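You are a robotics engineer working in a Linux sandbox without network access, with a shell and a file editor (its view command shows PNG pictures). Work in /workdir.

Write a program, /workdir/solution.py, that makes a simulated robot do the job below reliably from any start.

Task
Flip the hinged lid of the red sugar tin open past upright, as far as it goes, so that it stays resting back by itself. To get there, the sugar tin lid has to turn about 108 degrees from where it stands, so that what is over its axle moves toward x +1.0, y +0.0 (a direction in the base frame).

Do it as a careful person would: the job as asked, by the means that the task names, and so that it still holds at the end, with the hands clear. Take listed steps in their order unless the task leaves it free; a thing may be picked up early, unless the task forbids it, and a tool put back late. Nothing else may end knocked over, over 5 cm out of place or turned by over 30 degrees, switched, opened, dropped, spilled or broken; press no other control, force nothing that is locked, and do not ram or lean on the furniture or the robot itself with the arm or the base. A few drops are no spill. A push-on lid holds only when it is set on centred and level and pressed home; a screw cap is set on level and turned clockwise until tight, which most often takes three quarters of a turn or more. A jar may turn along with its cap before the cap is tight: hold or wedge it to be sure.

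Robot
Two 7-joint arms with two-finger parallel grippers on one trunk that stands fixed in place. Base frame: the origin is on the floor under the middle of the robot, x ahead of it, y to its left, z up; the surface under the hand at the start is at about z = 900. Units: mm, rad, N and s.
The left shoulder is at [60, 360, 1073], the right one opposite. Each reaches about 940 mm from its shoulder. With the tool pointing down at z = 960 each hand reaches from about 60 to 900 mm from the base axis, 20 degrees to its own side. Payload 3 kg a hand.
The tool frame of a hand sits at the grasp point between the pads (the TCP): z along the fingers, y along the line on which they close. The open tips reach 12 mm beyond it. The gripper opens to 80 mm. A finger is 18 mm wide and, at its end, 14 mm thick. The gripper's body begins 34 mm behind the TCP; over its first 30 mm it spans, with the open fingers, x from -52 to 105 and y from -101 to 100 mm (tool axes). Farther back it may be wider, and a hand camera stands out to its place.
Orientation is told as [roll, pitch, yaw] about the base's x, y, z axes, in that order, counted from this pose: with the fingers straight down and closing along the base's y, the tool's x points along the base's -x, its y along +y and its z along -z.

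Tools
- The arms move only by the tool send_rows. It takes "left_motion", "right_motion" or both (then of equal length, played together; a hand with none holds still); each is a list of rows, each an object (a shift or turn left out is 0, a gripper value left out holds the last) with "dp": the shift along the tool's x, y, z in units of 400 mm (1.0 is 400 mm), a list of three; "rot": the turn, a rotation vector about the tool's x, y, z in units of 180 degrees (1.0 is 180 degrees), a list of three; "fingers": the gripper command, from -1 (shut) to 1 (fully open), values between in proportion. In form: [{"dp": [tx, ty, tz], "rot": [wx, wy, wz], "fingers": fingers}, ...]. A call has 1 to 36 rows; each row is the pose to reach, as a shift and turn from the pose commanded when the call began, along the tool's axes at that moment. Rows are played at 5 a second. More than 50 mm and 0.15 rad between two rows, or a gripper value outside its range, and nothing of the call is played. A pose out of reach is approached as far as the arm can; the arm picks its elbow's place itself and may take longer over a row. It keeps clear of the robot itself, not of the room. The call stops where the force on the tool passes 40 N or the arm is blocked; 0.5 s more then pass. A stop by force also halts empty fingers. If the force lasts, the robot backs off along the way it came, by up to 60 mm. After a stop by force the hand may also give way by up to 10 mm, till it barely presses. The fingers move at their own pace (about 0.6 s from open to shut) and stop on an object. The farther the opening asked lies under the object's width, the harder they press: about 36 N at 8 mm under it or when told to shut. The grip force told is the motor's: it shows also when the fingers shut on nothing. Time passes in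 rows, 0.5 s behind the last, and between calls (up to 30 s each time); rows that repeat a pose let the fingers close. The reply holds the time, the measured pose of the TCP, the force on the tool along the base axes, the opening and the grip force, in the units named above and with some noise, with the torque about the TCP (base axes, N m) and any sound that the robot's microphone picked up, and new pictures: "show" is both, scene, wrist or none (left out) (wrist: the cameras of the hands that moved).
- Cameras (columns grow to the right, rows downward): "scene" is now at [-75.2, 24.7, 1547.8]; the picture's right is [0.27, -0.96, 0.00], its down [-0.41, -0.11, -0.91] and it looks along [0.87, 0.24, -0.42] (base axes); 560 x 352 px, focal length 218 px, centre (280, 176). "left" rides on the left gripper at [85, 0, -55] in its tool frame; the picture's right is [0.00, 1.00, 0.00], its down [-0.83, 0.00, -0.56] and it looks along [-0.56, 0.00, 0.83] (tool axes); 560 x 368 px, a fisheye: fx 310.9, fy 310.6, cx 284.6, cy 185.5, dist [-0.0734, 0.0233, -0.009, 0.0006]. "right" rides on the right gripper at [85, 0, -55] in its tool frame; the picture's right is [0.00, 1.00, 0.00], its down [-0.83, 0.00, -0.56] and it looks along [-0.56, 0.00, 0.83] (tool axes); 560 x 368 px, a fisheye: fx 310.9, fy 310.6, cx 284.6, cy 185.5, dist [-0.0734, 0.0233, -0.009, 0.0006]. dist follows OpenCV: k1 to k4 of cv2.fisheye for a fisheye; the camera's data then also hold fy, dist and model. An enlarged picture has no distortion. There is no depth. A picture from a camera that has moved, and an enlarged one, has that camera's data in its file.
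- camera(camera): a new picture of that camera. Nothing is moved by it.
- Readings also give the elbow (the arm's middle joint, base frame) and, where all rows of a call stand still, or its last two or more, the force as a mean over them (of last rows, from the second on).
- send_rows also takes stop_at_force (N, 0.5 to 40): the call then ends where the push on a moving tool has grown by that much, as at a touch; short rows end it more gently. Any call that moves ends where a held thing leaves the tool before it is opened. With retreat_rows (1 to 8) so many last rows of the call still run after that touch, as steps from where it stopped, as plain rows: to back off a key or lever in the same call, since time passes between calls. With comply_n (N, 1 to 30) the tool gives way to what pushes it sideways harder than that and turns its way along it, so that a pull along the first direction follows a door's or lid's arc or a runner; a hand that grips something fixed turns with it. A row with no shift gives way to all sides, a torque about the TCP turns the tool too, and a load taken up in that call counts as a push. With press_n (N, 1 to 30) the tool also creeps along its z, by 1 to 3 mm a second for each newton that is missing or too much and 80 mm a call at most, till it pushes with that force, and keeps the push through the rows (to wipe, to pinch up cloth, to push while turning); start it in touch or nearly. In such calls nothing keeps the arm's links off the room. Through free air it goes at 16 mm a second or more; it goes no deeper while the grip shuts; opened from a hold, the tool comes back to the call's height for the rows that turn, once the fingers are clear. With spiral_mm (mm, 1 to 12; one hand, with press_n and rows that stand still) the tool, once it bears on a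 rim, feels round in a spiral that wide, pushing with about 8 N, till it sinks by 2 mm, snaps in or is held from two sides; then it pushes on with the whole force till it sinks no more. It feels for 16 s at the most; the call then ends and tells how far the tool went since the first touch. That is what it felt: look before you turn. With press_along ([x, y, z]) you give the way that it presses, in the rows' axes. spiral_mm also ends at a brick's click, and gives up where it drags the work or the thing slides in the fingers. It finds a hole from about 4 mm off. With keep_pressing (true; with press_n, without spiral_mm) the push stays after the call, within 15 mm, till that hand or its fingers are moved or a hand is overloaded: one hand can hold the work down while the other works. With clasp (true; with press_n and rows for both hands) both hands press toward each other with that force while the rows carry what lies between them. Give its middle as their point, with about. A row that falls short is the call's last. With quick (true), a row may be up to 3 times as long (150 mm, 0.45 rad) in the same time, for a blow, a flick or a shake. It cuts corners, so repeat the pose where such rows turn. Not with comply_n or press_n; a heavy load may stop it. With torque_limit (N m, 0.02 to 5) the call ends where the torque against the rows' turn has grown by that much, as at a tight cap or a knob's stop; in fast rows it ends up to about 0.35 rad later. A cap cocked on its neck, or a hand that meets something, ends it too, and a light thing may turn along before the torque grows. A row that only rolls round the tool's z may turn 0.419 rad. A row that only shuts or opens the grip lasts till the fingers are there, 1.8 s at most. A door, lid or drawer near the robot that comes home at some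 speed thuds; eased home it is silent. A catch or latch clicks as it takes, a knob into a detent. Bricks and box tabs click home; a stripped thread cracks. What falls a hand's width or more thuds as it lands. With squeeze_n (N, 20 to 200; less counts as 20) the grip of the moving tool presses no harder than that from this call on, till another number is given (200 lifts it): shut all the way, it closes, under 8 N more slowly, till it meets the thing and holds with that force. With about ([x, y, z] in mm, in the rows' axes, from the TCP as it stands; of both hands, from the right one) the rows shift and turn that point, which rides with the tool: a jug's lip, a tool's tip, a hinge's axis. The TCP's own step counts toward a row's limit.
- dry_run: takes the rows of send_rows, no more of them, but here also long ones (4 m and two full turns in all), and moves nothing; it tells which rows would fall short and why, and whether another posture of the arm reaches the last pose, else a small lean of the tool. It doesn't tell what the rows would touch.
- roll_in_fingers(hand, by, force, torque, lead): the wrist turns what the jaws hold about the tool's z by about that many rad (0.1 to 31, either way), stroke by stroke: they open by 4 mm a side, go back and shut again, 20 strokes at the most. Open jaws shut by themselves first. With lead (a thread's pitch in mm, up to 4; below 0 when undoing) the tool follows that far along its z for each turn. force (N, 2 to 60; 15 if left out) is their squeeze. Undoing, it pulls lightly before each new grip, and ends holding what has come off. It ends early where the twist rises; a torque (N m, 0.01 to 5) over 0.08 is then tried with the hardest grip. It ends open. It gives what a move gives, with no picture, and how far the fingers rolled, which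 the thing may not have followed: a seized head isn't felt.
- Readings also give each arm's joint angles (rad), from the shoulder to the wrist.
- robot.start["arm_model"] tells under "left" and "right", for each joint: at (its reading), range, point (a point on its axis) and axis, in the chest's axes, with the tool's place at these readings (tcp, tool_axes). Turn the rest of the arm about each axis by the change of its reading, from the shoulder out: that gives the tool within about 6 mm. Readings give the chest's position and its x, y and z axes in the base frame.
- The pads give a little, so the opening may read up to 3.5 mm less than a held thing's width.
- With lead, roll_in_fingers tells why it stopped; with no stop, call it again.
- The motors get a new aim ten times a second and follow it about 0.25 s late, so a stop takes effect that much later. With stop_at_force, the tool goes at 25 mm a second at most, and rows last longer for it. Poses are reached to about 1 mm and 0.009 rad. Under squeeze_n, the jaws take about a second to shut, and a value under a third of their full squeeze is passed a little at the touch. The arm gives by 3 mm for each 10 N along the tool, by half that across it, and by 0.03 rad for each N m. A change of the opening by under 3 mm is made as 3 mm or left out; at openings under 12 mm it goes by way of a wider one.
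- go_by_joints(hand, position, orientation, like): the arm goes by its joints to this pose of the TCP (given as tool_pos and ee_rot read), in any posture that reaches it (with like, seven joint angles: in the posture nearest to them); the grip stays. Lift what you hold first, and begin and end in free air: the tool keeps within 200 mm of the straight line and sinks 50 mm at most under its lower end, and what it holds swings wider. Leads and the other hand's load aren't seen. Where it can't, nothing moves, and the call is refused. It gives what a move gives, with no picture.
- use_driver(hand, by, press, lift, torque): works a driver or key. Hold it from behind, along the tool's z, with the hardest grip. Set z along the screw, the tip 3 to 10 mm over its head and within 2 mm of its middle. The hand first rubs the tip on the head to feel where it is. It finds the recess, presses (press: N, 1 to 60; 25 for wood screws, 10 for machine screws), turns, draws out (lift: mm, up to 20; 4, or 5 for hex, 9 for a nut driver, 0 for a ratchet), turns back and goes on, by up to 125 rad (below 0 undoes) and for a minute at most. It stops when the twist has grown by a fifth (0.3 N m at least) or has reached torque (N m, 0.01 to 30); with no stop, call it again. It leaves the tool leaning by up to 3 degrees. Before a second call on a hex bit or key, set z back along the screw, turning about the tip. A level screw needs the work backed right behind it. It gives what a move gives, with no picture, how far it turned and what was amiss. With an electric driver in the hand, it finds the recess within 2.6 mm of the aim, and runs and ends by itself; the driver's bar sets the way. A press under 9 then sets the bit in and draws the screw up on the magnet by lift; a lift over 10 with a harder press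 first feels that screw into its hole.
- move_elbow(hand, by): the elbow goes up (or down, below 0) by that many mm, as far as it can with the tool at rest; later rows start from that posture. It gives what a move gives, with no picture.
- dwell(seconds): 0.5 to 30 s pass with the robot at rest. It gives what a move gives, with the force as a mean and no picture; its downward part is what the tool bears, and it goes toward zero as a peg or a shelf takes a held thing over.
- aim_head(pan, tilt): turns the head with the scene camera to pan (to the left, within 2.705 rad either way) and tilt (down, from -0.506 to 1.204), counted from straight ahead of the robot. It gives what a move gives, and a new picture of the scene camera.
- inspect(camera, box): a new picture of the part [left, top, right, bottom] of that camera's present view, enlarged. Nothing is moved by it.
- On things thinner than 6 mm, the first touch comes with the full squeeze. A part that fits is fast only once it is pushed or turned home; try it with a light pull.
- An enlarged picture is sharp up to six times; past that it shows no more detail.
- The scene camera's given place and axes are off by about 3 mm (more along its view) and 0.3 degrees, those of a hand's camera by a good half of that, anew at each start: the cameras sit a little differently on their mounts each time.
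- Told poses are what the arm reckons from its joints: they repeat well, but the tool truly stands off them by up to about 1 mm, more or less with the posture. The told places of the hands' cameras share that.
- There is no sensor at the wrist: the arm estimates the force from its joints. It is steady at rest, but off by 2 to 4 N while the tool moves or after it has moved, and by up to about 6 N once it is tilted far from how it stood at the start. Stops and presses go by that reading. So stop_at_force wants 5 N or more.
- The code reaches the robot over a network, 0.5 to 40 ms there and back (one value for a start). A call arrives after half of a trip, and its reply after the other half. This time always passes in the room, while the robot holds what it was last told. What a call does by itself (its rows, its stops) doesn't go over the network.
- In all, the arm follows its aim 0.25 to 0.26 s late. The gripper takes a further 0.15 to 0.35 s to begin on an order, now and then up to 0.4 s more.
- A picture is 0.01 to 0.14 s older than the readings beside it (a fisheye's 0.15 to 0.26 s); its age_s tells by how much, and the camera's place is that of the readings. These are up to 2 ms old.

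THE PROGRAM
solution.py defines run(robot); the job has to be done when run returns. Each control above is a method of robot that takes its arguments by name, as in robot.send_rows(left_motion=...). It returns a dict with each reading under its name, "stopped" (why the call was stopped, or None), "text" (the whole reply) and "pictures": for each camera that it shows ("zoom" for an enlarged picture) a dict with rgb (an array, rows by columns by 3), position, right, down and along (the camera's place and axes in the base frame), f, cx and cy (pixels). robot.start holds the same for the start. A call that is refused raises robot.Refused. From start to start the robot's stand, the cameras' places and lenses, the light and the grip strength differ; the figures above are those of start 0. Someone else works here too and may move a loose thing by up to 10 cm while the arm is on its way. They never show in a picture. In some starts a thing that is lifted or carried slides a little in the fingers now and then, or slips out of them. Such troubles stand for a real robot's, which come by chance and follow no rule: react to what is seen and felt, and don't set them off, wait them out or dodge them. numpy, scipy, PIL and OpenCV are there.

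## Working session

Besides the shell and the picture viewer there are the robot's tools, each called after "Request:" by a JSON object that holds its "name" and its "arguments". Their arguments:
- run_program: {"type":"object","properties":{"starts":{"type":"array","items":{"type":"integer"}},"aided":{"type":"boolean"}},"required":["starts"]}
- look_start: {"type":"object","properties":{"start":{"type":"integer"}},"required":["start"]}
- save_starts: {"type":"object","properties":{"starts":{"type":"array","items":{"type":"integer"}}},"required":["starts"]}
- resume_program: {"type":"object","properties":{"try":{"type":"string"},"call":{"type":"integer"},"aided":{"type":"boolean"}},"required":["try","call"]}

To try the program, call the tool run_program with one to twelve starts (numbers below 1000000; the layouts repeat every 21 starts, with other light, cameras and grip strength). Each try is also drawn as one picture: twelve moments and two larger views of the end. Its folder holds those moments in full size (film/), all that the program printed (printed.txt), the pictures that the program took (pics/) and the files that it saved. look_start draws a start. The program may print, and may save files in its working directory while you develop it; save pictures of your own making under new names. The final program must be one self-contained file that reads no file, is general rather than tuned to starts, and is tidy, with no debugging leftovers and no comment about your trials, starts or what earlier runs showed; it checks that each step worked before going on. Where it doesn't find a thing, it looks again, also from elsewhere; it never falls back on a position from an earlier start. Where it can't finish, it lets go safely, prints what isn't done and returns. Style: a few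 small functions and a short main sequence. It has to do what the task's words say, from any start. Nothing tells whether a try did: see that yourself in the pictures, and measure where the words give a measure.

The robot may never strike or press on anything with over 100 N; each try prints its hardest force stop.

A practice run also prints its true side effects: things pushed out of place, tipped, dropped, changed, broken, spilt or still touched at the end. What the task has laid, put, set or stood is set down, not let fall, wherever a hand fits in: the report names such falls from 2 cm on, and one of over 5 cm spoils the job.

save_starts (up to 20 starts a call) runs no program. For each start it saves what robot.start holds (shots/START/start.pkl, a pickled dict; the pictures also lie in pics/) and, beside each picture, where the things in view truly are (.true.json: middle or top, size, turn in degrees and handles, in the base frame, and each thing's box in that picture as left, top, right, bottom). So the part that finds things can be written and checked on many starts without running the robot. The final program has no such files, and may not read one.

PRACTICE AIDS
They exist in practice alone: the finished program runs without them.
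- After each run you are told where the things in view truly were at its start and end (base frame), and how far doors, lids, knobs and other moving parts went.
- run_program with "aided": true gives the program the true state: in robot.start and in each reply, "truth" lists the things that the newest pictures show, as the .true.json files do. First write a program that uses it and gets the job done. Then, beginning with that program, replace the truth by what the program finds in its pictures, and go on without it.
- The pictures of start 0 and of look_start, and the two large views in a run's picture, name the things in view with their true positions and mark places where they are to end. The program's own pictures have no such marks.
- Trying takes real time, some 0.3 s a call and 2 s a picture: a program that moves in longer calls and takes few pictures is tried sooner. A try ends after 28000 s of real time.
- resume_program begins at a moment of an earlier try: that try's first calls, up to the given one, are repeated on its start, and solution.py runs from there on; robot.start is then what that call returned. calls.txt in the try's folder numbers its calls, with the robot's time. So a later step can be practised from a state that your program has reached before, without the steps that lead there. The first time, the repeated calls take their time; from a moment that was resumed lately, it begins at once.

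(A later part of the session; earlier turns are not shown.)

View /workdir/runs/012_start4/film.png

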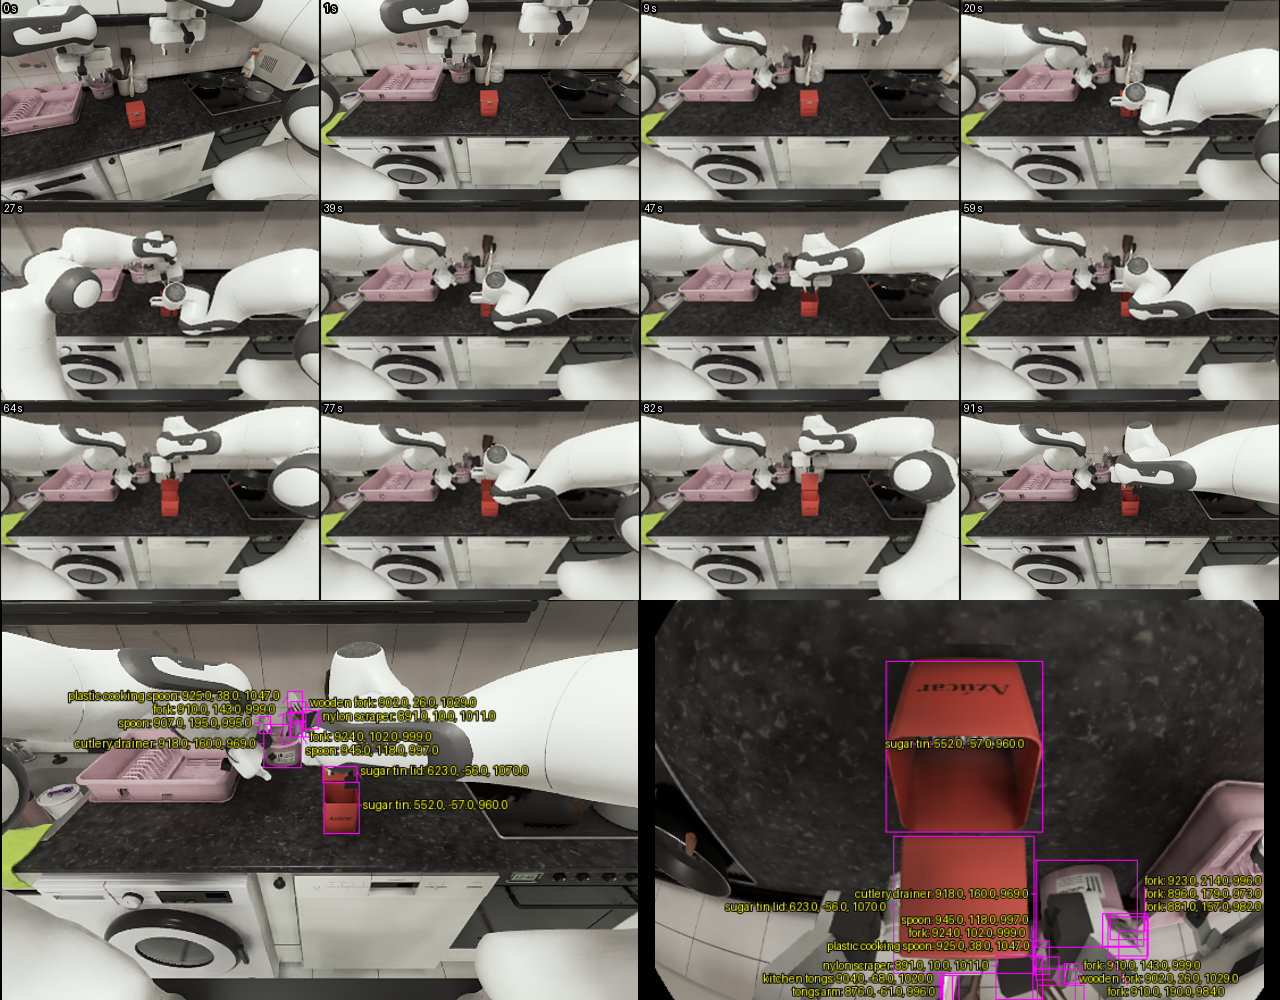

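Request:
{"name": "run_program", "arguments": {"starts": [9,10,11,12,13,14,15,16,17,18,19,20], "aided": true}}

```text
start 9: the program ran to its end; ended at 91 s after 63 calls; force stops 0; side effects: none; picture: runs/013_start9/film.png
truly, at the start (base frame, mm): sugar tin lid middle [599.0, 0.0, 1025.0], turned to -0.0 degrees (shut 0.0, open 110.0)
truly, at the end (base frame, mm): sugar tin lid middle [672.0, -4.0, 1071.0], turned to 108.1 degrees (shut 0.0, open 110.0); sugar tin middle [602.0, -4.0, 960.0], turned -90.0 degrees; fork middle [931.0, 207.0, 982.0], turned 117.0 degrees; fork middle [946.0, 229.0, 973.0], turned 96.0 degrees; wooden fork middle [952.0, 76.0, 1029.0], turned 88.0 degrees; nylon scraper middle [941.0, 59.0, 1011.0], turned 73.0 degrees; fork middle [960.0, 193.0, 999.0], turned -18.0 degrees; fork middle [960.0, 240.0, 984.0], turned 90.0 degrees; plastic cooking spoon middle [975.0, 87.0, 1047.0], turned 101.0 degrees; spoon middle [957.0, 245.0, 995.0], turned 44.0 degrees; fork middle [974.0, 152.0, 999.0], turned -83.0 degrees; fork middle [973.0, 264.0, 996.0], turned 90.0 degrees; cutlery drainer middle [968.0, 210.0, 969.0], turned -90.0 degrees; tongs arm middle [926.0, -11.0, 996.0], turned to 0.2 degrees (shut 0.0, open 18.0); spoon middle [995.0, 168.0, 997.0], turned -54.0 degrees; kitchen tongs middle [954.0, -18.0, 1020.0], turned 167.0 degrees
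truly, parts that move: sugar tin lid turns from 0 (shut) to 110 (open) degrees: -0 at the start, -0 to 110 on the way, 108.1 at the end; tongs arm turns from 0 (shut) to 18 (open) degrees: 0.2 at the start, 0.2 to 0.2 on the way, 0.2 at the end; tongs lock ring slides from 0 (shut) to 6 (open) mm: 0 at the start, 0 to 0 on the way, 0 at the end
t13 est [650.3, -2.3, 1021.8, -0.1, -0.2, 0.0] true [651, 0, 1022] -0.0 yaw -90.0 tilt 0 sc 0.94 n4 alt [(0.53, 41)] F [1, 0, 0] w 52.0 0 q7 0.789
t16 est [649.3, -2.2, 1021.9, 0.1, 0.1, 0.0] true [651, 0, 1022] -0.0 yaw -90.0 tilt 0 sc 0.82 n4 alt [(0.45, 45)] F [2, -1, -2] w 52.0 0 q7 1.799
t42 est [649.2, -2.4, 1022.3, 0.7, 0.2, 5.4] true [650, 0, 1022] 7.2 yaw -89.0 tilt 0 sc 0.77 n5 alt [(0.44, 38)] F [2, -1, -3] w 27.3 40 q7 1.461
t47 est [648.8, -2.9, 1022.8, 0.5, -0.4, 35.9] true [650, -1, 1022] 37.7 yaw -89.0 tilt 0 sc 0.69 n17 alt [(0.46, 0)] F [2, 0, -2] w 27.3 40 q7 0.733
t56 est [648.3, -2.4, 1022.0, 1.1, 0.1, 37.6] true [650, -1, 1022] 37.7 yaw -89.0 tilt 0 sc 1.27 n5 alt [(0.65, 0)] F [2, 0, -1] w 52.4 0 q7 1.288
t66 est [652.1, -4.3, 1022.3, 0.3, -0.2, 72.7] true [653, -2, 1022] 72.4 yaw -89.0 tilt 0 sc 0.70 n5 alt [(0.47, 58)] F [-1, 2, 1] w 27.1 40 q7 0.681
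t73 est [651.8, -3.9, 1021.6, 0.1, 0.3, 72.3] true [653, -2, 1022] 72.4 yaw -89.0 tilt 0 sc 0.85 n5 alt [(0.23, 0)] F [3, -2, -2] w 52.2 0 q7 1.588
t83 est [654.9, -6.7, 1022.4, 0.2, 1.4, 111.2] true [657, -4, 1022] 110.0 yaw -90.0 tilt 2 sc 0.90 n5 alt [(0.42, 67)] F [3, 1, 4] w 27.3 40 q7 0.77
t90 est [652.4, -5.9, 1022.2, 0.3, -0.2, 108.1] true [653, -4, 1022] 108.1 yaw -90.0 tilt 0 sc 0.96 n5 alt [(0.54, 42)] F [3, 1, 0] w 52.4 0 q7 0.747
Done: the lid rests open at 108 degrees.

start 10: the program ran to its end; ended at 92 s after 63 calls; force stops 0; side effects: none; picture: runs/013_start10/film.png
truly, at the start (base frame, mm): sugar tin lid middle [549.0, -50.0, 1025.0], turned to -0.0 degrees (shut 0.0, open 110.0); sugar tin middle [550.0, -50.0, 960.0], turned -90.0 degrees; tongs lock ring middle [977.0, -85.0, 1156.0], slid to 0.0 (shut 0.0, open 6.0); fork middle [881.0, 157.0, 982.0], turned 117.0 degrees
truly, at the end (base frame, mm): sugar tin lid middle [625.0, -58.0, 1070.0], turned to 109.1 degrees (shut 0.0, open 110.0); sugar tin middle [554.0, -57.0, 960.0], turned -91.0 degrees; fork middle [881.0, 157.0, 982.0], turned 117.0 degrees; fork middle [896.0, 179.0, 973.0], turned 96.0 degrees; wooden fork middle [902.0, 26.0, 1029.0], turned 88.0 degrees; nylon scraper middle [891.0, 9.0, 1011.0], turned 73.0 degrees; fork middle [910.0, 143.0, 999.0], turned -18.0 degrees; fork middle [910.0, 190.0, 984.0], turned 90.0 degrees; dishwasher power button middle [388.0, 13.0, 783.0], slid to -0.0 (shut 0.0, open 2.0); plastic cooking spoon middle [925.0, 37.0, 1047.0], turned 101.0 degrees; spoon middle [907.0, 195.0, 995.0], turned 44.0 degrees; fork middle [924.0, 102.0, 999.0], turned -83.0 degrees; fork middle [923.0, 214.0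, 996.0], turned 90.0 degrees; cutlery drainer middle [918.0, 160.0, 969.0], turned -90.0 degrees; tongs arm middle [876.0, -61.0, 996.0], turned to 0.2 degrees (shut 0.0, open 18.0); spoon middle [945.0, 118.0, 997.0], turned -54.0 degrees
truly, parts that move: sugar tin lid turns from 0 (shut) to 110 (open) degrees: -0 at the start, -0 to 110 on the way, 109.1 at the end; tongs lock ring slides from 0 (shut) to 6 (open) mm: 0 at the start, 0 to 0 on the way, 0 at the end; tongs arm turns from 0 (shut) to 18 (open) degrees: 0.2 at the start, 0.2 to 0.2 on the way, 0.2 at the end; dishwasher power button slides from 0 (shut) to 2 (open) mm: -0 at the start, -0 to -0 on the way, -0 at the end; dishwasher auto button slides from 0 (shut) to 2 (open) mm: -0 at the start, -0 to -0 on the way, -0 at the end; dishwasher eco button slides from 0 (shut) to 2 (open) mm: -0 at the start, -0 to -0 on the way, -0 at the end; dishwasher intensive button slides from 0 (shut) to 2 (open) mm: -0 at the start, -0 to -0 on the way, -0 at the end; dishwasher quick button slides from 0 (shut) to 2 (open) mm: -0 at the start, -0 to -0 on the way, -0 at the end
t12 est [599.7, -51.7, 1022.6, 0.0, -0.1, 0.0] true [601, -50, 1022] -0.0 yaw -90.0 tilt 0 sc 0.93 n5 alt [(0.5, 43)] F [1, -1, 1] w 52.0 0 q7 0.679
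t16 est [599.4, -51.5, 1022.6, 0.2, 0.2, 0.3] true [601, -50, 1022] -0.0 yaw -90.0 tilt 0 sc 0.81 n4 alt [(0.45, 48)] F [2, -1, 3] w 52.0 0 q7 1.41
t42 est [601.1, -51.6, 1023.1, 0.4, 0.4, 4.4] true [602, -51, 1022] 6.8 yaw -90.0 tilt 0 sc 0.88 n5 alt [(0.46, 27)] F [2, -1, 0] w 27.6 30 q7 1.124
t48 est [599.9, -54.3, 1023.1, 0.1, -0.3, 37.2] true [601, -53, 1022] 37.0 yaw -90.0 tilt 0 sc 0.65 n17 alt [(0.43, 0)] F [1, 1, 1] w 27.6 30 q7 0.6
t57 est [599.9, -54.2, 1022.4, 0.1, 0.3, 37.0] true [601, -53, 1022] 37.0 yaw -90.0 tilt 0 sc 1.22 n5 alt [(0.66, 0)] F [0, -1, 1] w 52.4 0 q7 0.932
t66 est [602.9, -57.4, 1023.3, -0.4, 0.1, 70.9] true [604, -56, 1022] 73.4 yaw -90.0 tilt 0 sc 0.56 n13 alt [(0.47, 60)] F [-1, -1, 4] w 27.2 30 q7 0.592
t75 est [602.9, -57.4, 1022.4, -0.4, 0.1, 73.6] true [605, -56, 1022] 73.3 yaw -90.0 tilt 0 sc 1.02 n5 alt [(0.38, 41)] F [2, -1, 2] w 52.4 0 q7 1.035
t84 est [607.1, -59.8, 1023.2, -0.6, 1.2, 110.4] true [608, -58, 1022] 110.0 yaw -91.0 tilt 1 sc 0.76 n5 alt [(0.34, 74)] F [0, 2, 6] w 27.4 30 q7 0.627
t92 est [604.3, -59.6, 1022.9, -0.6, -0.1, 109.3] true [605, -58, 1022] 109.1 yaw -91.0 tilt 0 sc 0.95 n5 alt [(0.54, 42)] F [1, -1, 2] w 52.4 0 q7 0.579
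Done: the lid rests open at 109 degrees.

start 11: the program ran to its end; ended at 92 s after 63 calls; force stops 0; side effects: none; picture: runs/013_start11/film.png
truly, at the start (base frame, mm): sugar tin lid middle [549.0, 0.0, 1025.0], turned to -0.0 degrees (shut 0.0, open 110.0)
truly, at the end (base frame, mm): sugar tin lid middle [620.0, -3.0, 1070.0], turned to 109.5 degrees (shut 0.0, open 110.0); sugar tin middle [549.0, -4.0, 960.0], turned -89.0 degrees; fork middle [881.0, 207.0, 982.0], turned 117.0 degrees; fork middle [896.0, 229.0, 973.0], turned 96.0 degrees; wooden fork middle [902.0, 76.0, 1029.0], turned 88.0 degrees; nylon scraper middle [891.0, 59.0, 1011.0], turned 73.0 degrees; fork middle [910.0, 193.0, 999.0], turned -18.0 degrees; fork middle [910.0, 240.0, 984.0], turned 90.0 degrees; plastic cooking spoon middle [925.0, 87.0, 1047.0], turned 101.0 degrees; spoon middle [907.0, 245.0, 995.0], turned 44.0 degrees; fork middle [924.0, 152.0, 999.0], turned -83.0 degrees; fork middle [923.0, 264.0, 996.0], turned 90.0 degrees; cutlery drainer middle [918.0, 210.0, 969.0], turned -90.0 degrees; tongs arm middle [876.0, -11.0, 996.0], turned to 0.2 degrees (shut 0.0, open 18.0); spoon middle [945.0, 168.0, 997.0], turned -54.0 degrees; kitchen tongs middle [904.0, -18.0, 1020.0], turned 167.0 degrees
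truly, parts that move: sugar tin lid turns from 0 (shut) to 110 (open) degrees: -0 at the start, -0 to 110 on the way, 109.5 at the end; tongs arm turns from 0 (shut) to 18 (open) degrees: 0.2 at the start, 0.2 to 0.2 on the way, 0.2 at the end; dishwasher auto button slides from 0 (shut) to 2 (open) mm: -0 at the start, -0 to -0 on the way, -0 at the end; dishwasher eco button slides from 0 (shut) to 2 (open) mm: -0 at the start, -0 to -0 on the way, -0 at the end; dishwasher intensive button slides from 0 (shut) to 2 (open) mm: -0 at the start, -0 to -0 on the way, -0 at the end; dishwasher power button slides from 0 (shut) to 2 (open) mm: -0 at the start, -0 to -0 on the way, -0 at the end; dishwasher quick button slides from 0 (shut) to 2 (open) mm: -0 at the start, -0 to -0 on the way, -0 at the end; tongs lock ring slides from 0 (shut) to 6 (open) mm: 0 at the start, 0 to 0 on the way, 0 at the end
t12 est [601.1, -0.8, 1022.8, 0.0, -0.3, 0.0] true [601, 0, 1022] -0.0 yaw -90.0 tilt 0 sc 0.94 n4 alt [(0.56, 35)] F [-1, 0, -1] w 52.0 0 q7 0.794
t16 est [600.1, 0.3, 1023.1, 0.6, -0.2, 0.2] true [601, 0, 1022] -0.0 yaw -90.0 tilt 0 sc 0.82 n4 alt [(0.44, 40)] F [0, 0, 1] w 52.0 0 q7 1.623
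t42 est [600.4, -0.8, 1022.9, 1.0, -0.2, 5.1] true [601, -2, 1022] 6.7 yaw -90.0 tilt 0 sc 0.81 n5 alt [(0.45, 35)] F [-1, -1, -1] w 27.5 23 q7 1.314
t48 est [599.5, -1.4, 1023.3, 0.7, -0.5, 37.4] true [600, -1, 1022] 37.5 yaw -89.0 tilt 0 sc 0.68 n17 alt [(0.45, 0)] F [0, 0, -2] w 27.5 23 q7 0.71
t57 est [599.2, -0.8, 1022.7, 1.1, -0.2, 37.5] true [600, -1, 1022] 37.4 yaw -89.0 tilt 0 sc 1.30 n5 alt [(0.65, 0)] F [0, 0, 2] w 51.7 0 q7 1.105
t66 est [598.3, -2.1, 1023.7, 0.8, -0.5, 74.1] true [598, -2, 1023] 76.4 yaw -89.0 tilt 0 sc 0.58 n13 alt [(0.48, 62)] F [0, 0, -2] w 27.4 23 q7 0.695
t76 est [598.7, -2.0, 1022.7, 1.0, -0.2, 77.2] true [599, -2, 1022] 76.6 yaw -89.0 tilt 0 sc 0.96 n5 alt [(0.42, 43)] F [-1, 0, 1] w 52.4 0 q7 1.211
t85 est [602.0, -3.8, 1023.4, 1.1, 0.7, 110.7] true [602, -3, 1022] 110.0 yaw -89.0 tilt 1 sc 0.82 n5 alt [(0.32, 71)] F [0, -2, 5] w 27.5 23 q7 0.742
t92 est [599.6, -3.8, 1023.0, 1.2, -0.4, 109.8] true [600, -3, 1022] 109.5 yaw -89.0 tilt 0 sc 1.33 n5 alt [(0.76, 43)] F [0, 0, 0] w 51.7 0 q7 0.681
Done: the lid rests open at 110 degrees.

start 12: the program ran to its end; ended at 91 s after 63 calls; force stops 0; side effects: none; picture: runs/013_start12/film.png
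truly, at the start (base frame, mm): sugar tin lid middle [599.0, 0.0, 1025.0], turned to -0.0 degrees (shut 0.0, open 110.0); fork middle [931.0, 207.0, 982.0], turned 117.0 degrees; sugar tin middle [600.0, 0.0, 960.0], turned -90.0 degrees; spoon middle [957.0, 245.0, 995.0], turned 44.0 degrees; fork middle [946.0, 229.0, 973.0], turned 96.0 degrees; fork middle [960.0, 240.0, 984.0], turned 90.0 degrees; fork middle [960.0, 193.0, 999.0], turned -18.0 degrees; wooden fork middle [952.0, 76.0, 1029.0], turned 88.0 degrees; plastic cooking spoon middle [975.0, 88.0, 1047.0], turned 101.0 degrees; fork middle [973.0, 264.0, 996.0], turned 90.0 degrees; fork middle [981.0, 262.0, 997.0], turned 86.0 degrees; fork middle [974.0, 152.0, 999.0], turned -83.0 degrees; nylon scraper middle [941.0, 60.0, 1011.0], turned 73.0 degrees
truly, at the end (base frame, mm): sugar tin lid middle [680.0, 2.0, 1070.0], turned to 110.0 degrees (shut 0.0, open 110.0); sugar tin middle [608.0, 2.0, 960.0], turned -90.0 degrees; fork middle [931.0, 207.0, 982.0], turned 117.0 degrees; fork middle [946.0, 229.0, 973.0], turned 96.0 degrees; wooden fork middle [952.0, 76.0, 1029.0], turned 88.0 degrees; fork middle [960.0, 193.0, 999.0], turned -18.0 degrees; nylon scraper middle [941.0, 60.0, 1011.0], turned 73.0 degrees; fork middle [960.0, 240.0, 984.0], turned 90.0 degrees; plastic cooking spoon middle [975.0, 88.0, 1047.0], turned 101.0 degrees; spoon middle [957.0, 245.0, 995.0], turned 44.0 degrees; fork middle [974.0, 152.0, 999.0], turned -83.0 degrees; cutlery drainer middle [968.0, 210.0, 969.0], turned -90.0 degrees; tongs arm middle [926.0, -11.0, 996.0], turned to 0.2 degrees (shut 0.0, open 18.0); spoon middle [995.0, 168.0, 997.0], turned -54.0 degrees; kitchen tongs middle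 [954.0, -18.0, 1020.0], turned 167.0 degrees; spoon middle [1007.0, 175.0, 1006.0], turned -29.0 degrees
truly, parts that move: sugar tin lid turns from 0 (shut) to 110 (open) degrees: -0 at the start, -0 to 110 on the way, 110 at the end; tongs arm turns from 0 (shut) to 18 (open) degrees: 0.2 at the start, 0.2 to 0.2 on the way, 0.2 at the end; dishwasher power button slides from 0 (shut) to 2 (open) mm: -0 at the start, -0 to -0 on the way, -0 at the end; dishwasher auto button slides from 0 (shut) to 2 (open) mm: -0 at the start, -0 to -0 on the way, -0 at the end; dishwasher eco button slides from 0 (shut) to 2 (open) mm: -0 at the start, -0 to -0 on the way, -0 at the end; dishwasher intensive button slides from 0 (shut) to 2 (open) mm: -0 at the start, -0 to -0 on the way, -0 at the end; dishwasher quick button slides from 0 (shut) to 2 (open) mm: -0 at the start, -0 to -0 on the way, -0 at the end; tongs lock ring slides from 0 (shut) to 6 (open) mm: 0 at the start, 0 to 0 on the way, 0 at the end
t12 est [650.3, 0.3, 1022.1, 0.0, -0.2, 0.0] true [651, 0, 1022] -0.0 yaw -90.0 tilt 0 sc 0.94 n4 alt [(0.52, 42)] F [-1, -2, -1] w 51.9 0 q7 0.775
t15 est [650.0, 0.7, 1022.6, 0.2, 0.0, 0.1] true [651, 0, 1022] -0.0 yaw -90.0 tilt 0 sc 0.82 n4 alt [(0.44, 43)] F [-3, 0, -1] w 51.9 0 q7 1.808
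t42 est [650.3, 0.5, 1022.9, -0.6, 0.4, 4.7] true [651, -1, 1022] 7.0 yaw -91.0 tilt 0 sc 0.86 n5 alt [(0.47, 29)] F [-2, 0, -1] w 27.5 29 q7 1.463
t47 est [648.8, 1.3, 1022.9, -0.1, -0.4, 37.1] true [650, 1, 1022] 37.1 yaw -90.0 tilt 0 sc 0.70 n5 alt [(0.48, 0)] F [-1, 1, -2] w 27.5 29 q7 0.735
t54 est [649.5, 1.7, 1022.5, 0.0, 0.2, 37.0] true [650, 1, 1022] 37.2 yaw -90.0 tilt 0 sc 1.30 n5 alt [(0.65, 0)] F [-2, 0, 0] w 52.6 0 q7 1.316
t64 est [651.7, 2.8, 1022.9, 0.1, -0.1, 70.9] true [653, 2, 1022] 73.5 yaw -90.0 tilt 0 sc 0.60 n13 alt [(0.51, 67)] F [-2, 0, 0] w 27.5 29 q7 0.698
t74 est [652.8, 2.6, 1022.5, -0.2, 0.3, 73.3] true [653, 2, 1022] 73.5 yaw -90.0 tilt 0 sc 0.84 n5 alt [(0.21, 0)] F [-2, -1, -1] w 52.4 0 q7 1.677
t83 est [657.2, 2.5, 1023.0, 0.2, -0.0, 111.0] true [659, 2, 1022] 110.0 yaw -90.0 tilt 0 sc 1.04 n5 alt [(0.43, 68)] F [-1, 0, 2] w 27.5 29 q7 0.771
t91 est [658.0, 2.6, 1022.8, 0.3, -0.3, 110.7] true [659, 2, 1022] 110.0 yaw -90.0 tilt 0 sc 0.95 n5 alt [(0.54, 43)] F [-2, 0, -1] w 52.6 0 q7 0.771
Done: the lid rests open at 111 degrees.

start 13: the program ran to its end; ended at 95 s after 63 calls; force stops 0; side effects: none; picture: runs/013_start13/film.png
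truly, at the start (base frame, mm): sugar tin lid middle [549.0, -50.0, 1025.0], turned to -0.0 degrees (shut 0.0, open 110.0); sugar tin middle [550.0, -50.0, 960.0], turned -90.0 degrees
truly, at the end (base frame, mm): sugar tin lid middle [625.0, -52.0, 1070.0], turned to 109.6 degrees (shut 0.0, open 110.0); sugar tin middle [554.0, -51.0, 960.0], turned -91.0 degrees; fork middle [881.0, 157.0, 982.0], turned 117.0 degrees; fork middle [896.0, 179.0, 973.0], turned 96.0 degrees; wooden fork middle [902.0, 26.0, 1029.0], turned 88.0 degrees; nylon scraper middle [891.0, 9.0, 1011.0], turned 73.0 degrees; fork middle [910.0, 143.0, 999.0], turned -18.0 degrees; fork middle [910.0, 190.0, 984.0], turned 90.0 degrees; plastic cooking spoon middle [925.0, 37.0, 1047.0], turned 101.0 degrees; spoon middle [907.0, 195.0, 995.0], turned 44.0 degrees; fork middle [924.0, 102.0, 999.0], turned -83.0 degrees; fork middle [923.0, 214.0, 996.0], turned 90.0 degrees; cutlery drainer middle [918.0, 160.0, 969.0], turned -90.0 degrees; tongs arm middle [876.0, -61.0, 996.0], turned to 0.2 degrees (shut 0.0, open 18.0); fork middle [931.0, 212.0, 997.0], turned 86.0 degrees; spoon middle [945.0, 118.0, 997.0], turned -54.0 degrees
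truly, parts that move: sugar tin lid turns from 0 (shut) to 110 (open) degrees: -0 at the start, -0 to 110 on the way, 109.6 at the end; tongs arm turns from 0 (shut) to 18 (open) degrees: 0.2 at the start, 0.2 to 0.2 on the way, 0.2 at the end; dishwasher auto button slides from 0 (shut) to 2 (open) mm: -0 at the start, -0 to -0 on the way, -0 at the end; dishwasher eco button slides from 0 (shut) to 2 (open) mm: -0 at the start, -0 to -0 on the way, -0 at the end; dishwasher intensive button slides from 0 (shut) to 2 (open) mm: -0 at the start, -0 to -0 on the way, -0 at the end; dishwasher power button slides from 0 (shut) to 2 (open) mm: -0 at the start, -0 to -0 on the way, -0 at the end; dishwasher quick button slides from 0 (shut) to 2 (open) mm: -0 at the start, -0 to -0 on the way, -0 at the end; tongs lock ring slides from 0 (shut) to 6 (open) mm: 0 at the start, 0 to 0 on the way, 0 at the end
t14 est [603.0, -50.2, 1021.8, -0.1, -0.2, 0.0] true [601, -50, 1022] -0.0 yaw -90.0 tilt 0 sc 0.94 n4 alt [(0.52, 39)] F [-1, 2, -2] w 52.0 0 q7 0.684
t18 est [602.5, -50.0, 1022.9, 0.2, -0.0, 0.1] true [601, -50, 1022] -0.0 yaw -90.0 tilt 0 sc 0.81 n4 alt [(0.45, 41)] F [-1, 0, 1] w 52.0 0 q7 1.408
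t45 est [604.0, -49.8, 1023.0, -0.1, 0.2, 5.1] true [602, -50, 1022] 7.4 yaw -90.0 tilt 0 sc 0.86 n5 alt [(0.48, 34)] F [1, 1, -1] w 27.2 40 q7 1.138
t50 est [602.9, -50.2, 1022.2, -0.0, -0.3, 38.0] true [601, -50, 1022] 38.2 yaw -90.0 tilt 0 sc 0.69 n17 alt [(0.41, 0)] F [-1, -1, -1] w 27.2 40 q7 0.607
t59 est [603.2, -50.0, 1022.6, 0.2, -0.0, 38.1] true [601, -50, 1022] 38.2 yaw -90.0 tilt 0 sc 0.81 n5 alt [(0.41, 0)] F [-1, 2, -1] w 52.2 0 q7 0.918
t68 est [604.6, -50.9, 1022.6, -0.5, -0.7, 72.9] true [603, -51, 1023] 75.2 yaw -90.0 tilt 1 sc 0.61 n13 alt [(0.5, 66)] F [0, -2, -1] w 27.2 40 q7 0.602
t78 est [605.2, -51.4, 1022.6, -0.7, -0.1, 75.8] true [604, -51, 1022] 75.5 yaw -90.0 tilt 0 sc 1.07 n5 alt [(0.49, 44)] F [0, 1, -2] w 52.2 0 q7 1.025
t87 est [607.6, -52.0, 1022.0, -0.8, 0.1, 110.8] true [606, -52, 1022] 110.0 yaw -91.0 tilt 1 sc 0.78 n5 alt [(0.33, 81)] F [0, 0, 0] w 27.2 40 q7 0.674
t94 est [606.8, -52.1, 1022.2, -0.8, -0.5, 110.0] true [605, -52, 1022] 109.6 yaw -91.0 tilt 0 sc 0.95 n5 alt [(0.56, 42)] F [-1, 0, 0] w 52.2 0 q7 0.569
Done: the lid rests open at 110 degrees.

start 14: the program ran to its end; ended at 91 s after 63 calls; force stops 0; side effects: none; picture: runs/013_start14/film.png
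truly, at the start (base frame, mm): sugar tin lid middle [549.0, 0.0, 1025.0], turned to -0.0 degrees (shut 0.0, open 110.0); sugar tin middle [550.0, 0.0, 960.0], turned -90.0 degrees
truly, at the end (base frame, mm): sugar tin lid middle [624.0, -5.0, 1070.0], turned to 110.0 degrees (shut 0.0, open 110.0); sugar tin middle [553.0, -4.0, 960.0], turned -91.0 degrees; fork middle [881.0, 207.0, 982.0], turned 117.0 degrees; fork middle [896.0, 229.0, 973.0], turned 96.0 degrees; wooden fork middle [902.0, 76.0, 1029.0], turned 88.0 degrees; nylon scraper middle [891.0, 59.0, 1011.0], turned 73.0 degrees; fork middle [910.0, 193.0, 999.0], turned -18.0 degrees; fork middle [910.0, 240.0, 984.0], turned 90.0 degrees; plastic cooking spoon middle [925.0, 87.0, 1047.0], turned 101.0 degrees; spoon middle [907.0, 245.0, 995.0], turned 44.0 degrees; fork middle [924.0, 152.0, 999.0], turned -83.0 degrees; fork middle [923.0, 264.0, 996.0], turned 90.0 degrees; cutlery drainer middle [918.0, 210.0, 969.0], turned -90.0 degrees; tongs arm middle [876.0, -11.0, 996.0], turned to 0.2 degrees (shut 0.0, open 18.0); fork middle [931.0, 262.0, 997.0], turned 86.0 degrees; spoon middle [945.0, 168.0, 997.0], turned -54.0 degrees
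truly, parts that move: sugar tin lid turns from 0 (shut) to 110 (open) degrees: -0 at the start, -0 to 110 on the way, 110 at the end; tongs arm turns from 0 (shut) to 18 (open) degrees: 0.2 at the start, 0.2 to 0.2 on the way, 0.2 at the end; dishwasher auto button slides from 0 (shut) to 2 (open) mm: -0 at the start, -0 to -0 on the way, -0 at the end; dishwasher eco button slides from 0 (shut) to 2 (open) mm: -0 at the start, -0 to -0 on the way, -0 at the end; dishwasher intensive button slides from 0 (shut) to 2 (open) mm: -0 at the start, -0 to -0 on the way, -0 at the end; dishwasher power button slides from 0 (shut) to 2 (open) mm: -0 at the start, -0 to -0 on the way, -0 at the end; dishwasher quick button slides from 0 (shut) to 2 (open) mm: -0 at the start, -0 to -0 on the way, -0 at the end; tongs lock ring slides from 0 (shut) to 6 (open) mm: 0 at the start, 0 to 0 on the way, 0 at the end
t12 est [602.0, -1.7, 1021.2, 0.0, -0.2, 0.0] true [601, 0, 1022] -0.0 yaw -90.0 tilt 0 sc 0.94 n5 alt [(0.51, 43)] F [0, 2, 0] w 52.0 0 q7 0.812
t16 est [601.7, -1.5, 1022.2, 0.1, 0.0, 0.1] true [601, 0, 1022] -0.0 yaw -90.0 tilt 0 sc 0.81 n4 alt [(0.44, 44)] F [0, 2, 1] w 52.0 0 q7 1.656
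t42 est [600.9, -2.5, 1021.6, 0.4, 0.3, 7.0] true [599, -1, 1022] 7.0 yaw -90.0 tilt 0 sc 0.87 n5 alt [(0.47, 38)] F [0, 0, 0] w 27.6 26 q7 1.339
t48 est [599.1, -2.2, 1021.7, 0.2, -0.3, 38.7] true [599, -1, 1022] 38.5 yaw -90.0 tilt 0 sc 0.67 n17 alt [(0.5, 45)] F [-1, 0, -2] w 27.6 26 q7 0.721
t56 est [599.7, -2.2, 1021.9, 0.0, 0.1, 38.4] true [599, -1, 1022] 38.5 yaw -90.0 tilt 0 sc 1.26 n5 alt [(0.66, 0)] F [-1, 2, 0] w 51.5 0 q7 1.136
t65 est [598.5, -3.7, 1022.3, 0.1, -0.8, 73.5] true [598, -3, 1023] 76.0 yaw -90.0 tilt 1 sc 0.57 n13 alt [(0.51, 69)] F [0, 0, -1] w 27.6 26 q7 0.698
t75 est [600.3, -4.2, 1022.0, -0.2, -0.0, 76.3] true [599, -3, 1022] 75.9 yaw -90.0 tilt 0 sc 1.01 n5 alt [(0.47, 41)] F [1, 0, 0] w 52.5 0 q7 1.265
t84 est [604.0, -6.3, 1021.7, -0.5, -0.4, 110.7] true [604, -5, 1022] 109.8 yaw -91.0 tilt 0 sc 0.82 n5 alt [(0.34, 73)] F [0, 1, 2] w 27.6 26 q7 0.731
t91 est [604.7, -6.1, 1021.4, -0.4, -0.4, 110.4] true [604, -5, 1022] 110.0 yaw -91.0 tilt 0 sc 0.96 n5 alt [(0.56, 44)] F [0, 1, 0] w 51.5 0 q7 0.74
Done: the lid rests open at 110 degrees.

start 15: the program ran to its end; ended at 94 s after 63 calls; force stops 0; side effects: none; picture: runs/013_start15/film.png
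truly, at the start (base frame, mm): sugar tin lid middle [549.0, -50.0, 1025.0], turned to -0.0 degrees (shut 0.0, open 110.0); sugar tin middle [550.0, -50.0, 960.0], turned -90.0 degrees
truly, at the end (base frame, mm): sugar tin lid middle [623.0, -54.0, 1070.0], turned to 108.9 degrees (shut 0.0, open 110.0); sugar tin middle [552.0, -53.0, 960.0], turned -91.0 degrees; fork middle [881.0, 157.0, 982.0], turned 117.0 degrees; fork middle [896.0, 179.0, 973.0], turned 96.0 degrees; wooden fork middle [902.0, 26.0, 1029.0], turned 88.0 degrees; nylon scraper middle [891.0, 10.0, 1011.0], turned 73.0 degrees; fork middle [910.0, 143.0, 999.0], turned -18.0 degrees; fork middle [910.0, 190.0, 984.0], turned 90.0 degrees; plastic cooking spoon middle [925.0, 38.0, 1047.0], turned 101.0 degrees; spoon middle [907.0, 195.0, 995.0], turned 44.0 degrees; fork middle [924.0, 102.0, 999.0], turned -83.0 degrees; cutlery drainer middle [918.0, 160.0, 969.0], turned -90.0 degrees; tongs arm middle [876.0, -61.0, 996.0], turned to 0.2 degrees (shut 0.0, open 18.0); spoon middle [945.0, 118.0, 997.0], turned -54.0 degrees; kitchen tongs middle [904.0, -68.0, 1020.0], turned 167.0 degrees; washer start button middle [350.0, 284.0, 776.0], slid to -0.0 (shut 0.0, open 2.0)
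truly, parts that move: sugar tin lid turns from 0 (shut) to 110 (open) degrees: -0 at the start, -0 to 110 on the way, 108.9 at the end; tongs arm turns from 0 (shut) to 18 (open) degrees: 0.2 at the start, 0.2 to 0.2 on the way, 0.2 at the end; dishwasher eco button slides from 0 (shut) to 2 (open) mm: -0 at the start, -0 to -0 on the way, -0 at the end; dishwasher power button slides from 0 (shut) to 2 (open) mm: -0 at the start, -0 to -0 on the way, -0 at the end; tongs lock ring slides from 0 (shut) to 6 (open) mm: 0 at the start, 0 to 0 on the way, 0 at the end; washer start button slides from 0 (shut) to 2 (open) mm: -0 at the start, -0 to -0 on the way, -0 at the end
t13 est [600.2, -50.1, 1022.6, 0.3, -0.4, 0.0] true [601, -50, 1022] -0.0 yaw -90.0 tilt 0 sc 0.94 n5 alt [(0.52, 41)] F [1, -1, 0] w 52.0 0 q7 0.654
t16 est [599.0, -50.4, 1022.7, 0.1, -0.1, 0.0] true [601, -50, 1022] -0.0 yaw -90.0 tilt 0 sc 0.77 n4 alt [(0.46, 44)] F [0, 0, 0] w 52.0 0 q7 1.34
t43 est [599.0, -50.3, 1022.7, -0.3, -0.3, 4.6] true [601, -50, 1022] 6.3 yaw -90.0 tilt 0 sc 0.81 n5 alt [(0.44, 39)] F [-1, -1, 0] w 27.2 44 q7 1.1
t48 est [599.0, -51.0, 1023.3, 0.1, -0.6, 37.0] true [600, -51, 1022] 37.0 yaw -90.0 tilt 0 sc 0.67 n17 alt [(0.46, 0)] F [0, 0, -1] w 27.2 44 q7 0.602
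t57 est [598.5, -51.1, 1022.6, 0.2, -0.2, 36.9] true [600, -51, 1022] 37.0 yaw -90.0 tilt 0 sc 0.79 n5 alt [(0.47, 0)] F [-1, -2, 0] w 52.2 0 q7 0.895
t67 est [603.0, -53.2, 1022.8, -0.5, 0.0, 71.2] true [603, -53, 1022] 72.8 yaw -90.0 tilt 0 sc 0.61 n17 alt [(0.49, 58)] F [1, -1, 0] w 27.2 44 q7 0.604
t77 est [602.1, -53.5, 1022.2, -0.4, -0.2, 72.9] true [603, -53, 1022] 72.7 yaw -90.0 tilt 0 sc 0.96 n5 alt [(0.38, 41)] F [-1, 0, 1] w 52.2 0 q7 0.983
t86 est [605.3, -54.7, 1023.1, -0.3, 1.0, 110.9] true [606, -54, 1022] 110.0 yaw -91.0 tilt 2 sc 0.79 n5 alt [(0.34, 74)] F [0, -3, 4] w 27.2 44 q7 0.672
t94 est [601.9, -54.6, 1023.0, -0.3, -0.6, 109.5] true [603, -54, 1022] 108.9 yaw -91.0 tilt 0 sc 1.33 n5 alt [(0.79, 41)] F [-1, -1, 0] w 52.2 0 q7 0.529
Done: the lid rests open at 110 degrees.

start 16: the program ran to its end; ended at 91 s after 63 calls; force stops 0; side effects: none; picture: runs/013_start16/film.png
truly, at the start (base frame, mm): sugar tin lid middle [549.0, 0.0, 1025.0], turned to -0.0 degrees (shut 0.0, open 110.0); sugar tin middle [550.0, 0.0, 960.0], turned -90.0 degrees; fork middle [881.0, 207.0, 982.0], turned 117.0 degrees; spoon middle [907.0, 245.0, 995.0], turned 44.0 degrees
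truly, at the end (base frame, mm): sugar tin lid middle [620.0, 6.0, 1070.0], turned to 109.1 degrees (shut 0.0, open 110.0); sugar tin middle [549.0, 6.0, 960.0], turned -90.0 degrees; fork middle [881.0, 207.0, 982.0], turned 117.0 degrees; fork middle [896.0, 229.0, 973.0], turned 96.0 degrees; wooden fork middle [902.0, 76.0, 1029.0], turned 88.0 degrees; fork middle [910.0, 193.0, 999.0], turned -18.0 degrees; nylon scraper middle [891.0, 59.0, 1011.0], turned 73.0 degrees; plastic cooking spoon middle [925.0, 87.0, 1047.0], turned 101.0 degrees; spoon middle [907.0, 245.0, 995.0], turned 44.0 degrees; fork middle [924.0, 152.0, 999.0], turned -83.0 degrees; cutlery drainer middle [918.0, 210.0, 969.0], turned -90.0 degrees; tongs arm middle [876.0, -11.0, 996.0], turned to 0.2 degrees (shut 0.0, open 18.0); spoon middle [945.0, 168.0, 997.0], turned -54.0 degrees; kitchen tongs middle [904.0, -18.0, 1020.0], turned 167.0 degrees; spoon middle [957.0, 175.0, 1006.0], turned -29.0 degrees; washer start button middle [351.0, 333.0, 776.0], slid to -0.0 (shut 0.0, open 2.0)
truly, parts that move: sugar tin lid turns from 0 (shut) to 110 (open) degrees: -0 at the start, -0 to 110 on the way, 109.1 at the end; tongs arm turns from 0 (shut) to 18 (open) degrees: 0.2 at the start, 0.2 to 0.2 on the way, 0.2 at the end; dishwasher auto button slides from 0 (shut) to 2 (open) mm: -0 at the start, -0 to -0 on the way, -0 at the end; dishwasher eco button slides from 0 (shut) to 2 (open) mm: -0 at the start, -0 to -0 on the way, -0 at the end; dishwasher intensive button slides from 0 (shut) to 2 (open) mm: -0 at the start, -0 to -0 on the way, -0 at the end; dishwasher power button slides from 0 (shut) to 2 (open) mm: -0 at the start, -0 to -0 on the way, -0 at the end; dishwasher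 quick button slides from 0 (shut) to 2 (open) mm: -0 at the start, -0 to -0 on the way, -0 at the end; tongs lock ring slides from 0 (shut) to 6 (open) mm: 0 at the start, 0 to 0 on the way, 0 at the end
t12 est [600.4, 1.1, 1022.4, -0.2, -0.1, 0.0] true [601, 0, 1022] -0.0 yaw -90.0 tilt 0 sc 0.93 n4 alt [(0.49, 42)] F [-1, 0, 1] w 52.1 0 q7 0.806
t15 est [599.7, 1.3, 1022.7, 0.2, 0.1, 0.0] true [601, 0, 1022] -0.0 yaw -90.0 tilt 0 sc 0.81 n4 alt [(0.44, 42)] F [0, -2, 2] w 52.1 0 q7 1.665
t43 est [599.1, 5.9, 1022.8, 2.9, -0.1, 5.0] true [600, 1, 1022] 6.7 yaw -90.0 tilt 0 sc 0.80 n5 alt [(0.44, 40)] F [0, -1, 3] w 27.4 33 q7 1.339
t48 est [596.6, 5.1, 1023.0, 0.7, -0.3, 35.1] true [598, 3, 1022] 34.7 yaw -90.0 tilt 0 sc 0.75 n5 alt [(0.5, 0)] F [-2, 0, 1] w 27.0 32 q7 0.717
t55 est [597.2, 5.1, 1022.5, 0.6, 0.1, 34.9] true [598, 4, 1022] 35.0 yaw -90.0 tilt 0 sc 1.23 n5 alt [(0.65, 0)] F [-2, -1, 4] w 52.1 0 q7 1.21
t65 est [598.3, 6.8, 1022.9, 0.3, -0.0, 70.5] true [599, 5, 1022] 72.9 yaw -90.0 tilt 0 sc 0.58 n13 alt [(0.49, 59)] F [-1, -1, 1] w 27.4 32 q7 0.703
t74 est [598.0, 5.9, 1022.3, 0.0, 0.2, 73.2] true [599, 5, 1022] 72.9 yaw -90.0 tilt 0 sc 0.90 n5 alt [(0.36, 38)] F [0, -2, 2] w 52.4 0 q7 1.41
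t84 est [600.7, 6.9, 1023.1, -0.5, 0.7, 111.3] true [602, 6, 1022] 110.0 yaw -90.0 tilt 1 sc 1.03 n5 alt [(0.38, 71)] F [-1, 0, 7] w 27.4 32 q7 0.756
t91 est [598.7, 7.0, 1022.8, -0.3, -0.3, 109.3] true [600, 6, 1022] 109.1 yaw -90.0 tilt 0 sc 0.96 n5 alt [(0.58, 43)] F [-2, -1, 2] w 52.4 0 q7 0.777
Done: the lid rests open at 109 degrees.

start 17: the program ran to its end; ended at 93 s after 63 calls; force stops 0; side effects: none; picture: runs/013_start17/film.png
truly, at the start (base frame, mm): sugar tin lid middle [549.0, 0.0, 1025.0], turned to -0.0 degrees (shut 0.0, open 110.0); sugar tin middle [550.0, 0.0, 960.0], turned -90.0 degrees; fork middle [881.0, 207.0, 982.0], turned 117.0 degrees
truly, at the end (base frame, mm): sugar tin lid middle [625.0, 0.0, 1070.0], turned to 109.6 degrees (shut 0.0, open 110.0); sugar tin middle [554.0, -1.0, 960.0], turned -89.0 degrees; fork middle [881.0, 207.0, 982.0], turned 117.0 degrees; fork middle [896.0, 229.0, 973.0], turned 96.0 degrees; wooden fork middle [902.0, 76.0, 1029.0], turned 88.0 degrees; dishwasher auto button middle [388.0, -13.0, 783.0], slid to -0.0 (shut 0.0, open 2.0); dishwasher eco button middle [388.0, 19.0, 783.0], slid to -0.0 (shut 0.0, open 2.0); dishwasher intensive button middle [388.0, -45.0, 783.0], slid to -0.0 (shut 0.0, open 2.0); fork middle [910.0, 193.0, 999.0], turned -18.0 degrees; nylon scraper middle [891.0, 60.0, 1011.0], turned 73.0 degrees; dishwasher power button middle [388.0, 63.0, 783.0], slid to -0.0 (shut 0.0, open 2.0); dishwasher quick button middle [388.0, -77.0, 783.0], slid to -0.0 (shut 0.0, open 2.0); plastic cooking spoon middle [925.0, 88.0, 1047.0], turned 101.0 degrees; spoon middle [907.0, 245.0, 995.0], turned 44.0 degrees; fork middle [924.0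, 152.0, 999.0], turned -83.0 degrees; cutlery drainer middle [918.0, 210.0, 969.0], turned -90.0 degrees
truly, parts that move: sugar tin lid turns from 0 (shut) to 110 (open) degrees: -0 at the start, -0 to 110 on the way, 109.6 at the end; dishwasher power button slides from 0 (shut) to 2 (open) mm: -0 at the start, -0 to -0 on the way, -0 at the end; tongs arm turns from 0 (shut) to 18 (open) degrees: 0.2 at the start, 0.2 to 0.2 on the way, 0.2 at the end; dishwasher eco button slides from 0 (shut) to 2 (open) mm: -0 at the start, -0 to -0 on the way, -0 at the end; dishwasher auto button slides from 0 (shut) to 2 (open) mm: -0 at the start, -0 to -0 on the way, -0 at the end; dishwasher intensive button slides from 0 (shut) to 2 (open) mm: -0 at the start, -0 to -0 on the way, -0 at the end; dishwasher quick button slides from 0 (shut) to 2 (open) mm: -0 at the start, -0 to -0 on the way, -0 at the end; dishwasher delay button slides from 0 (shut) to 2 (open) mm: -0 at the start, -0 to -0 on the way, -0 at the end
t13 est [599.9, -0.5, 1021.3, -0.1, -0.2, 0.0] true [601, 0, 1022] -0.0 yaw -90.0 tilt 0 sc 0.94 n5 alt [(0.5, 42)] F [-2, -1, 1] w 52.1 0 q7 0.819
t16 est [599.6, -0.1, 1021.8, 0.3, 0.1, 0.1] true [601, 0, 1022] -0.0 yaw -90.0 tilt 0 sc 0.81 n4 alt [(0.44, 42)] F [0, -2, 2] w 52.1 0 q7 1.653
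t43 est [598.1, -0.3, 1022.0, -0.7, 0.1, 4.1] true [600, 1, 1022] 6.6 yaw -90.0 tilt 0 sc 0.80 n5 alt [(0.43, 37)] F [1, -2, 0] w 27.4 44 q7 1.349
t49 est [597.6, 0.5, 1021.9, 0.6, -0.4, 37.5] true [599, 1, 1022] 37.7 yaw -89.0 tilt 0 sc 0.66 n17 alt [(0.44, 0)] F [1, 0, 0] w 27.4 43 q7 0.714
t58 est [597.8, 1.1, 1021.7, 0.9, 0.1, 37.8] true [599, 1, 1022] 38.1 yaw -89.0 tilt 0 sc 1.24 n5 alt [(0.64, 0)] F [-1, -1, 1] w 52.4 0 q7 1.15
t67 est [597.2, 0.8, 1021.8, 1.0, -0.3, 75.9] true [599, 1, 1022] 75.6 yaw -89.0 tilt 0 sc 0.69 n13 alt [(0.53, 71)] F [-1, 1, 0] w 27.2 42 q7 0.681
t76 est [598.5, 0.5, 1021.3, 0.4, 0.5, 75.5] true [600, 1, 1022] 75.9 yaw -89.0 tilt 0 sc 0.86 n5 alt [(0.34, 49)] F [0, 0, -1] w 52.1 0 q7 1.21
t85 est [604.4, -0.9, 1021.4, 0.8, 0.7, 110.0] true [606, 0, 1022] 110.0 yaw -89.0 tilt 1 sc 0.80 n5 alt [(0.33, 71)] F [1, -3, 4] w 27.2 43 q7 0.726
t92 est [603.8, -0.7, 1021.6, 1.0, -0.2, 109.7] true [605, 0, 1022] 109.6 yaw -89.0 tilt 0 sc 0.94 n5 alt [(0.53, 45)] F [0, -1, 1] w 52.1 0 q7 0.733
Done: the lid rests open at 110 degrees.

start 18: the program ran to its end; ended at 90 s after 63 calls; force stops 0; side effects: none; picture: runs/013_start18/film.png
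truly, at the start (base frame, mm): sugar tin lid middle [549.0, 0.0, 1025.0], turned to -0.0 degrees (shut 0.0, open 110.0); sugar tin middle [550.0, 0.0, 960.0], turned -90.0 degrees
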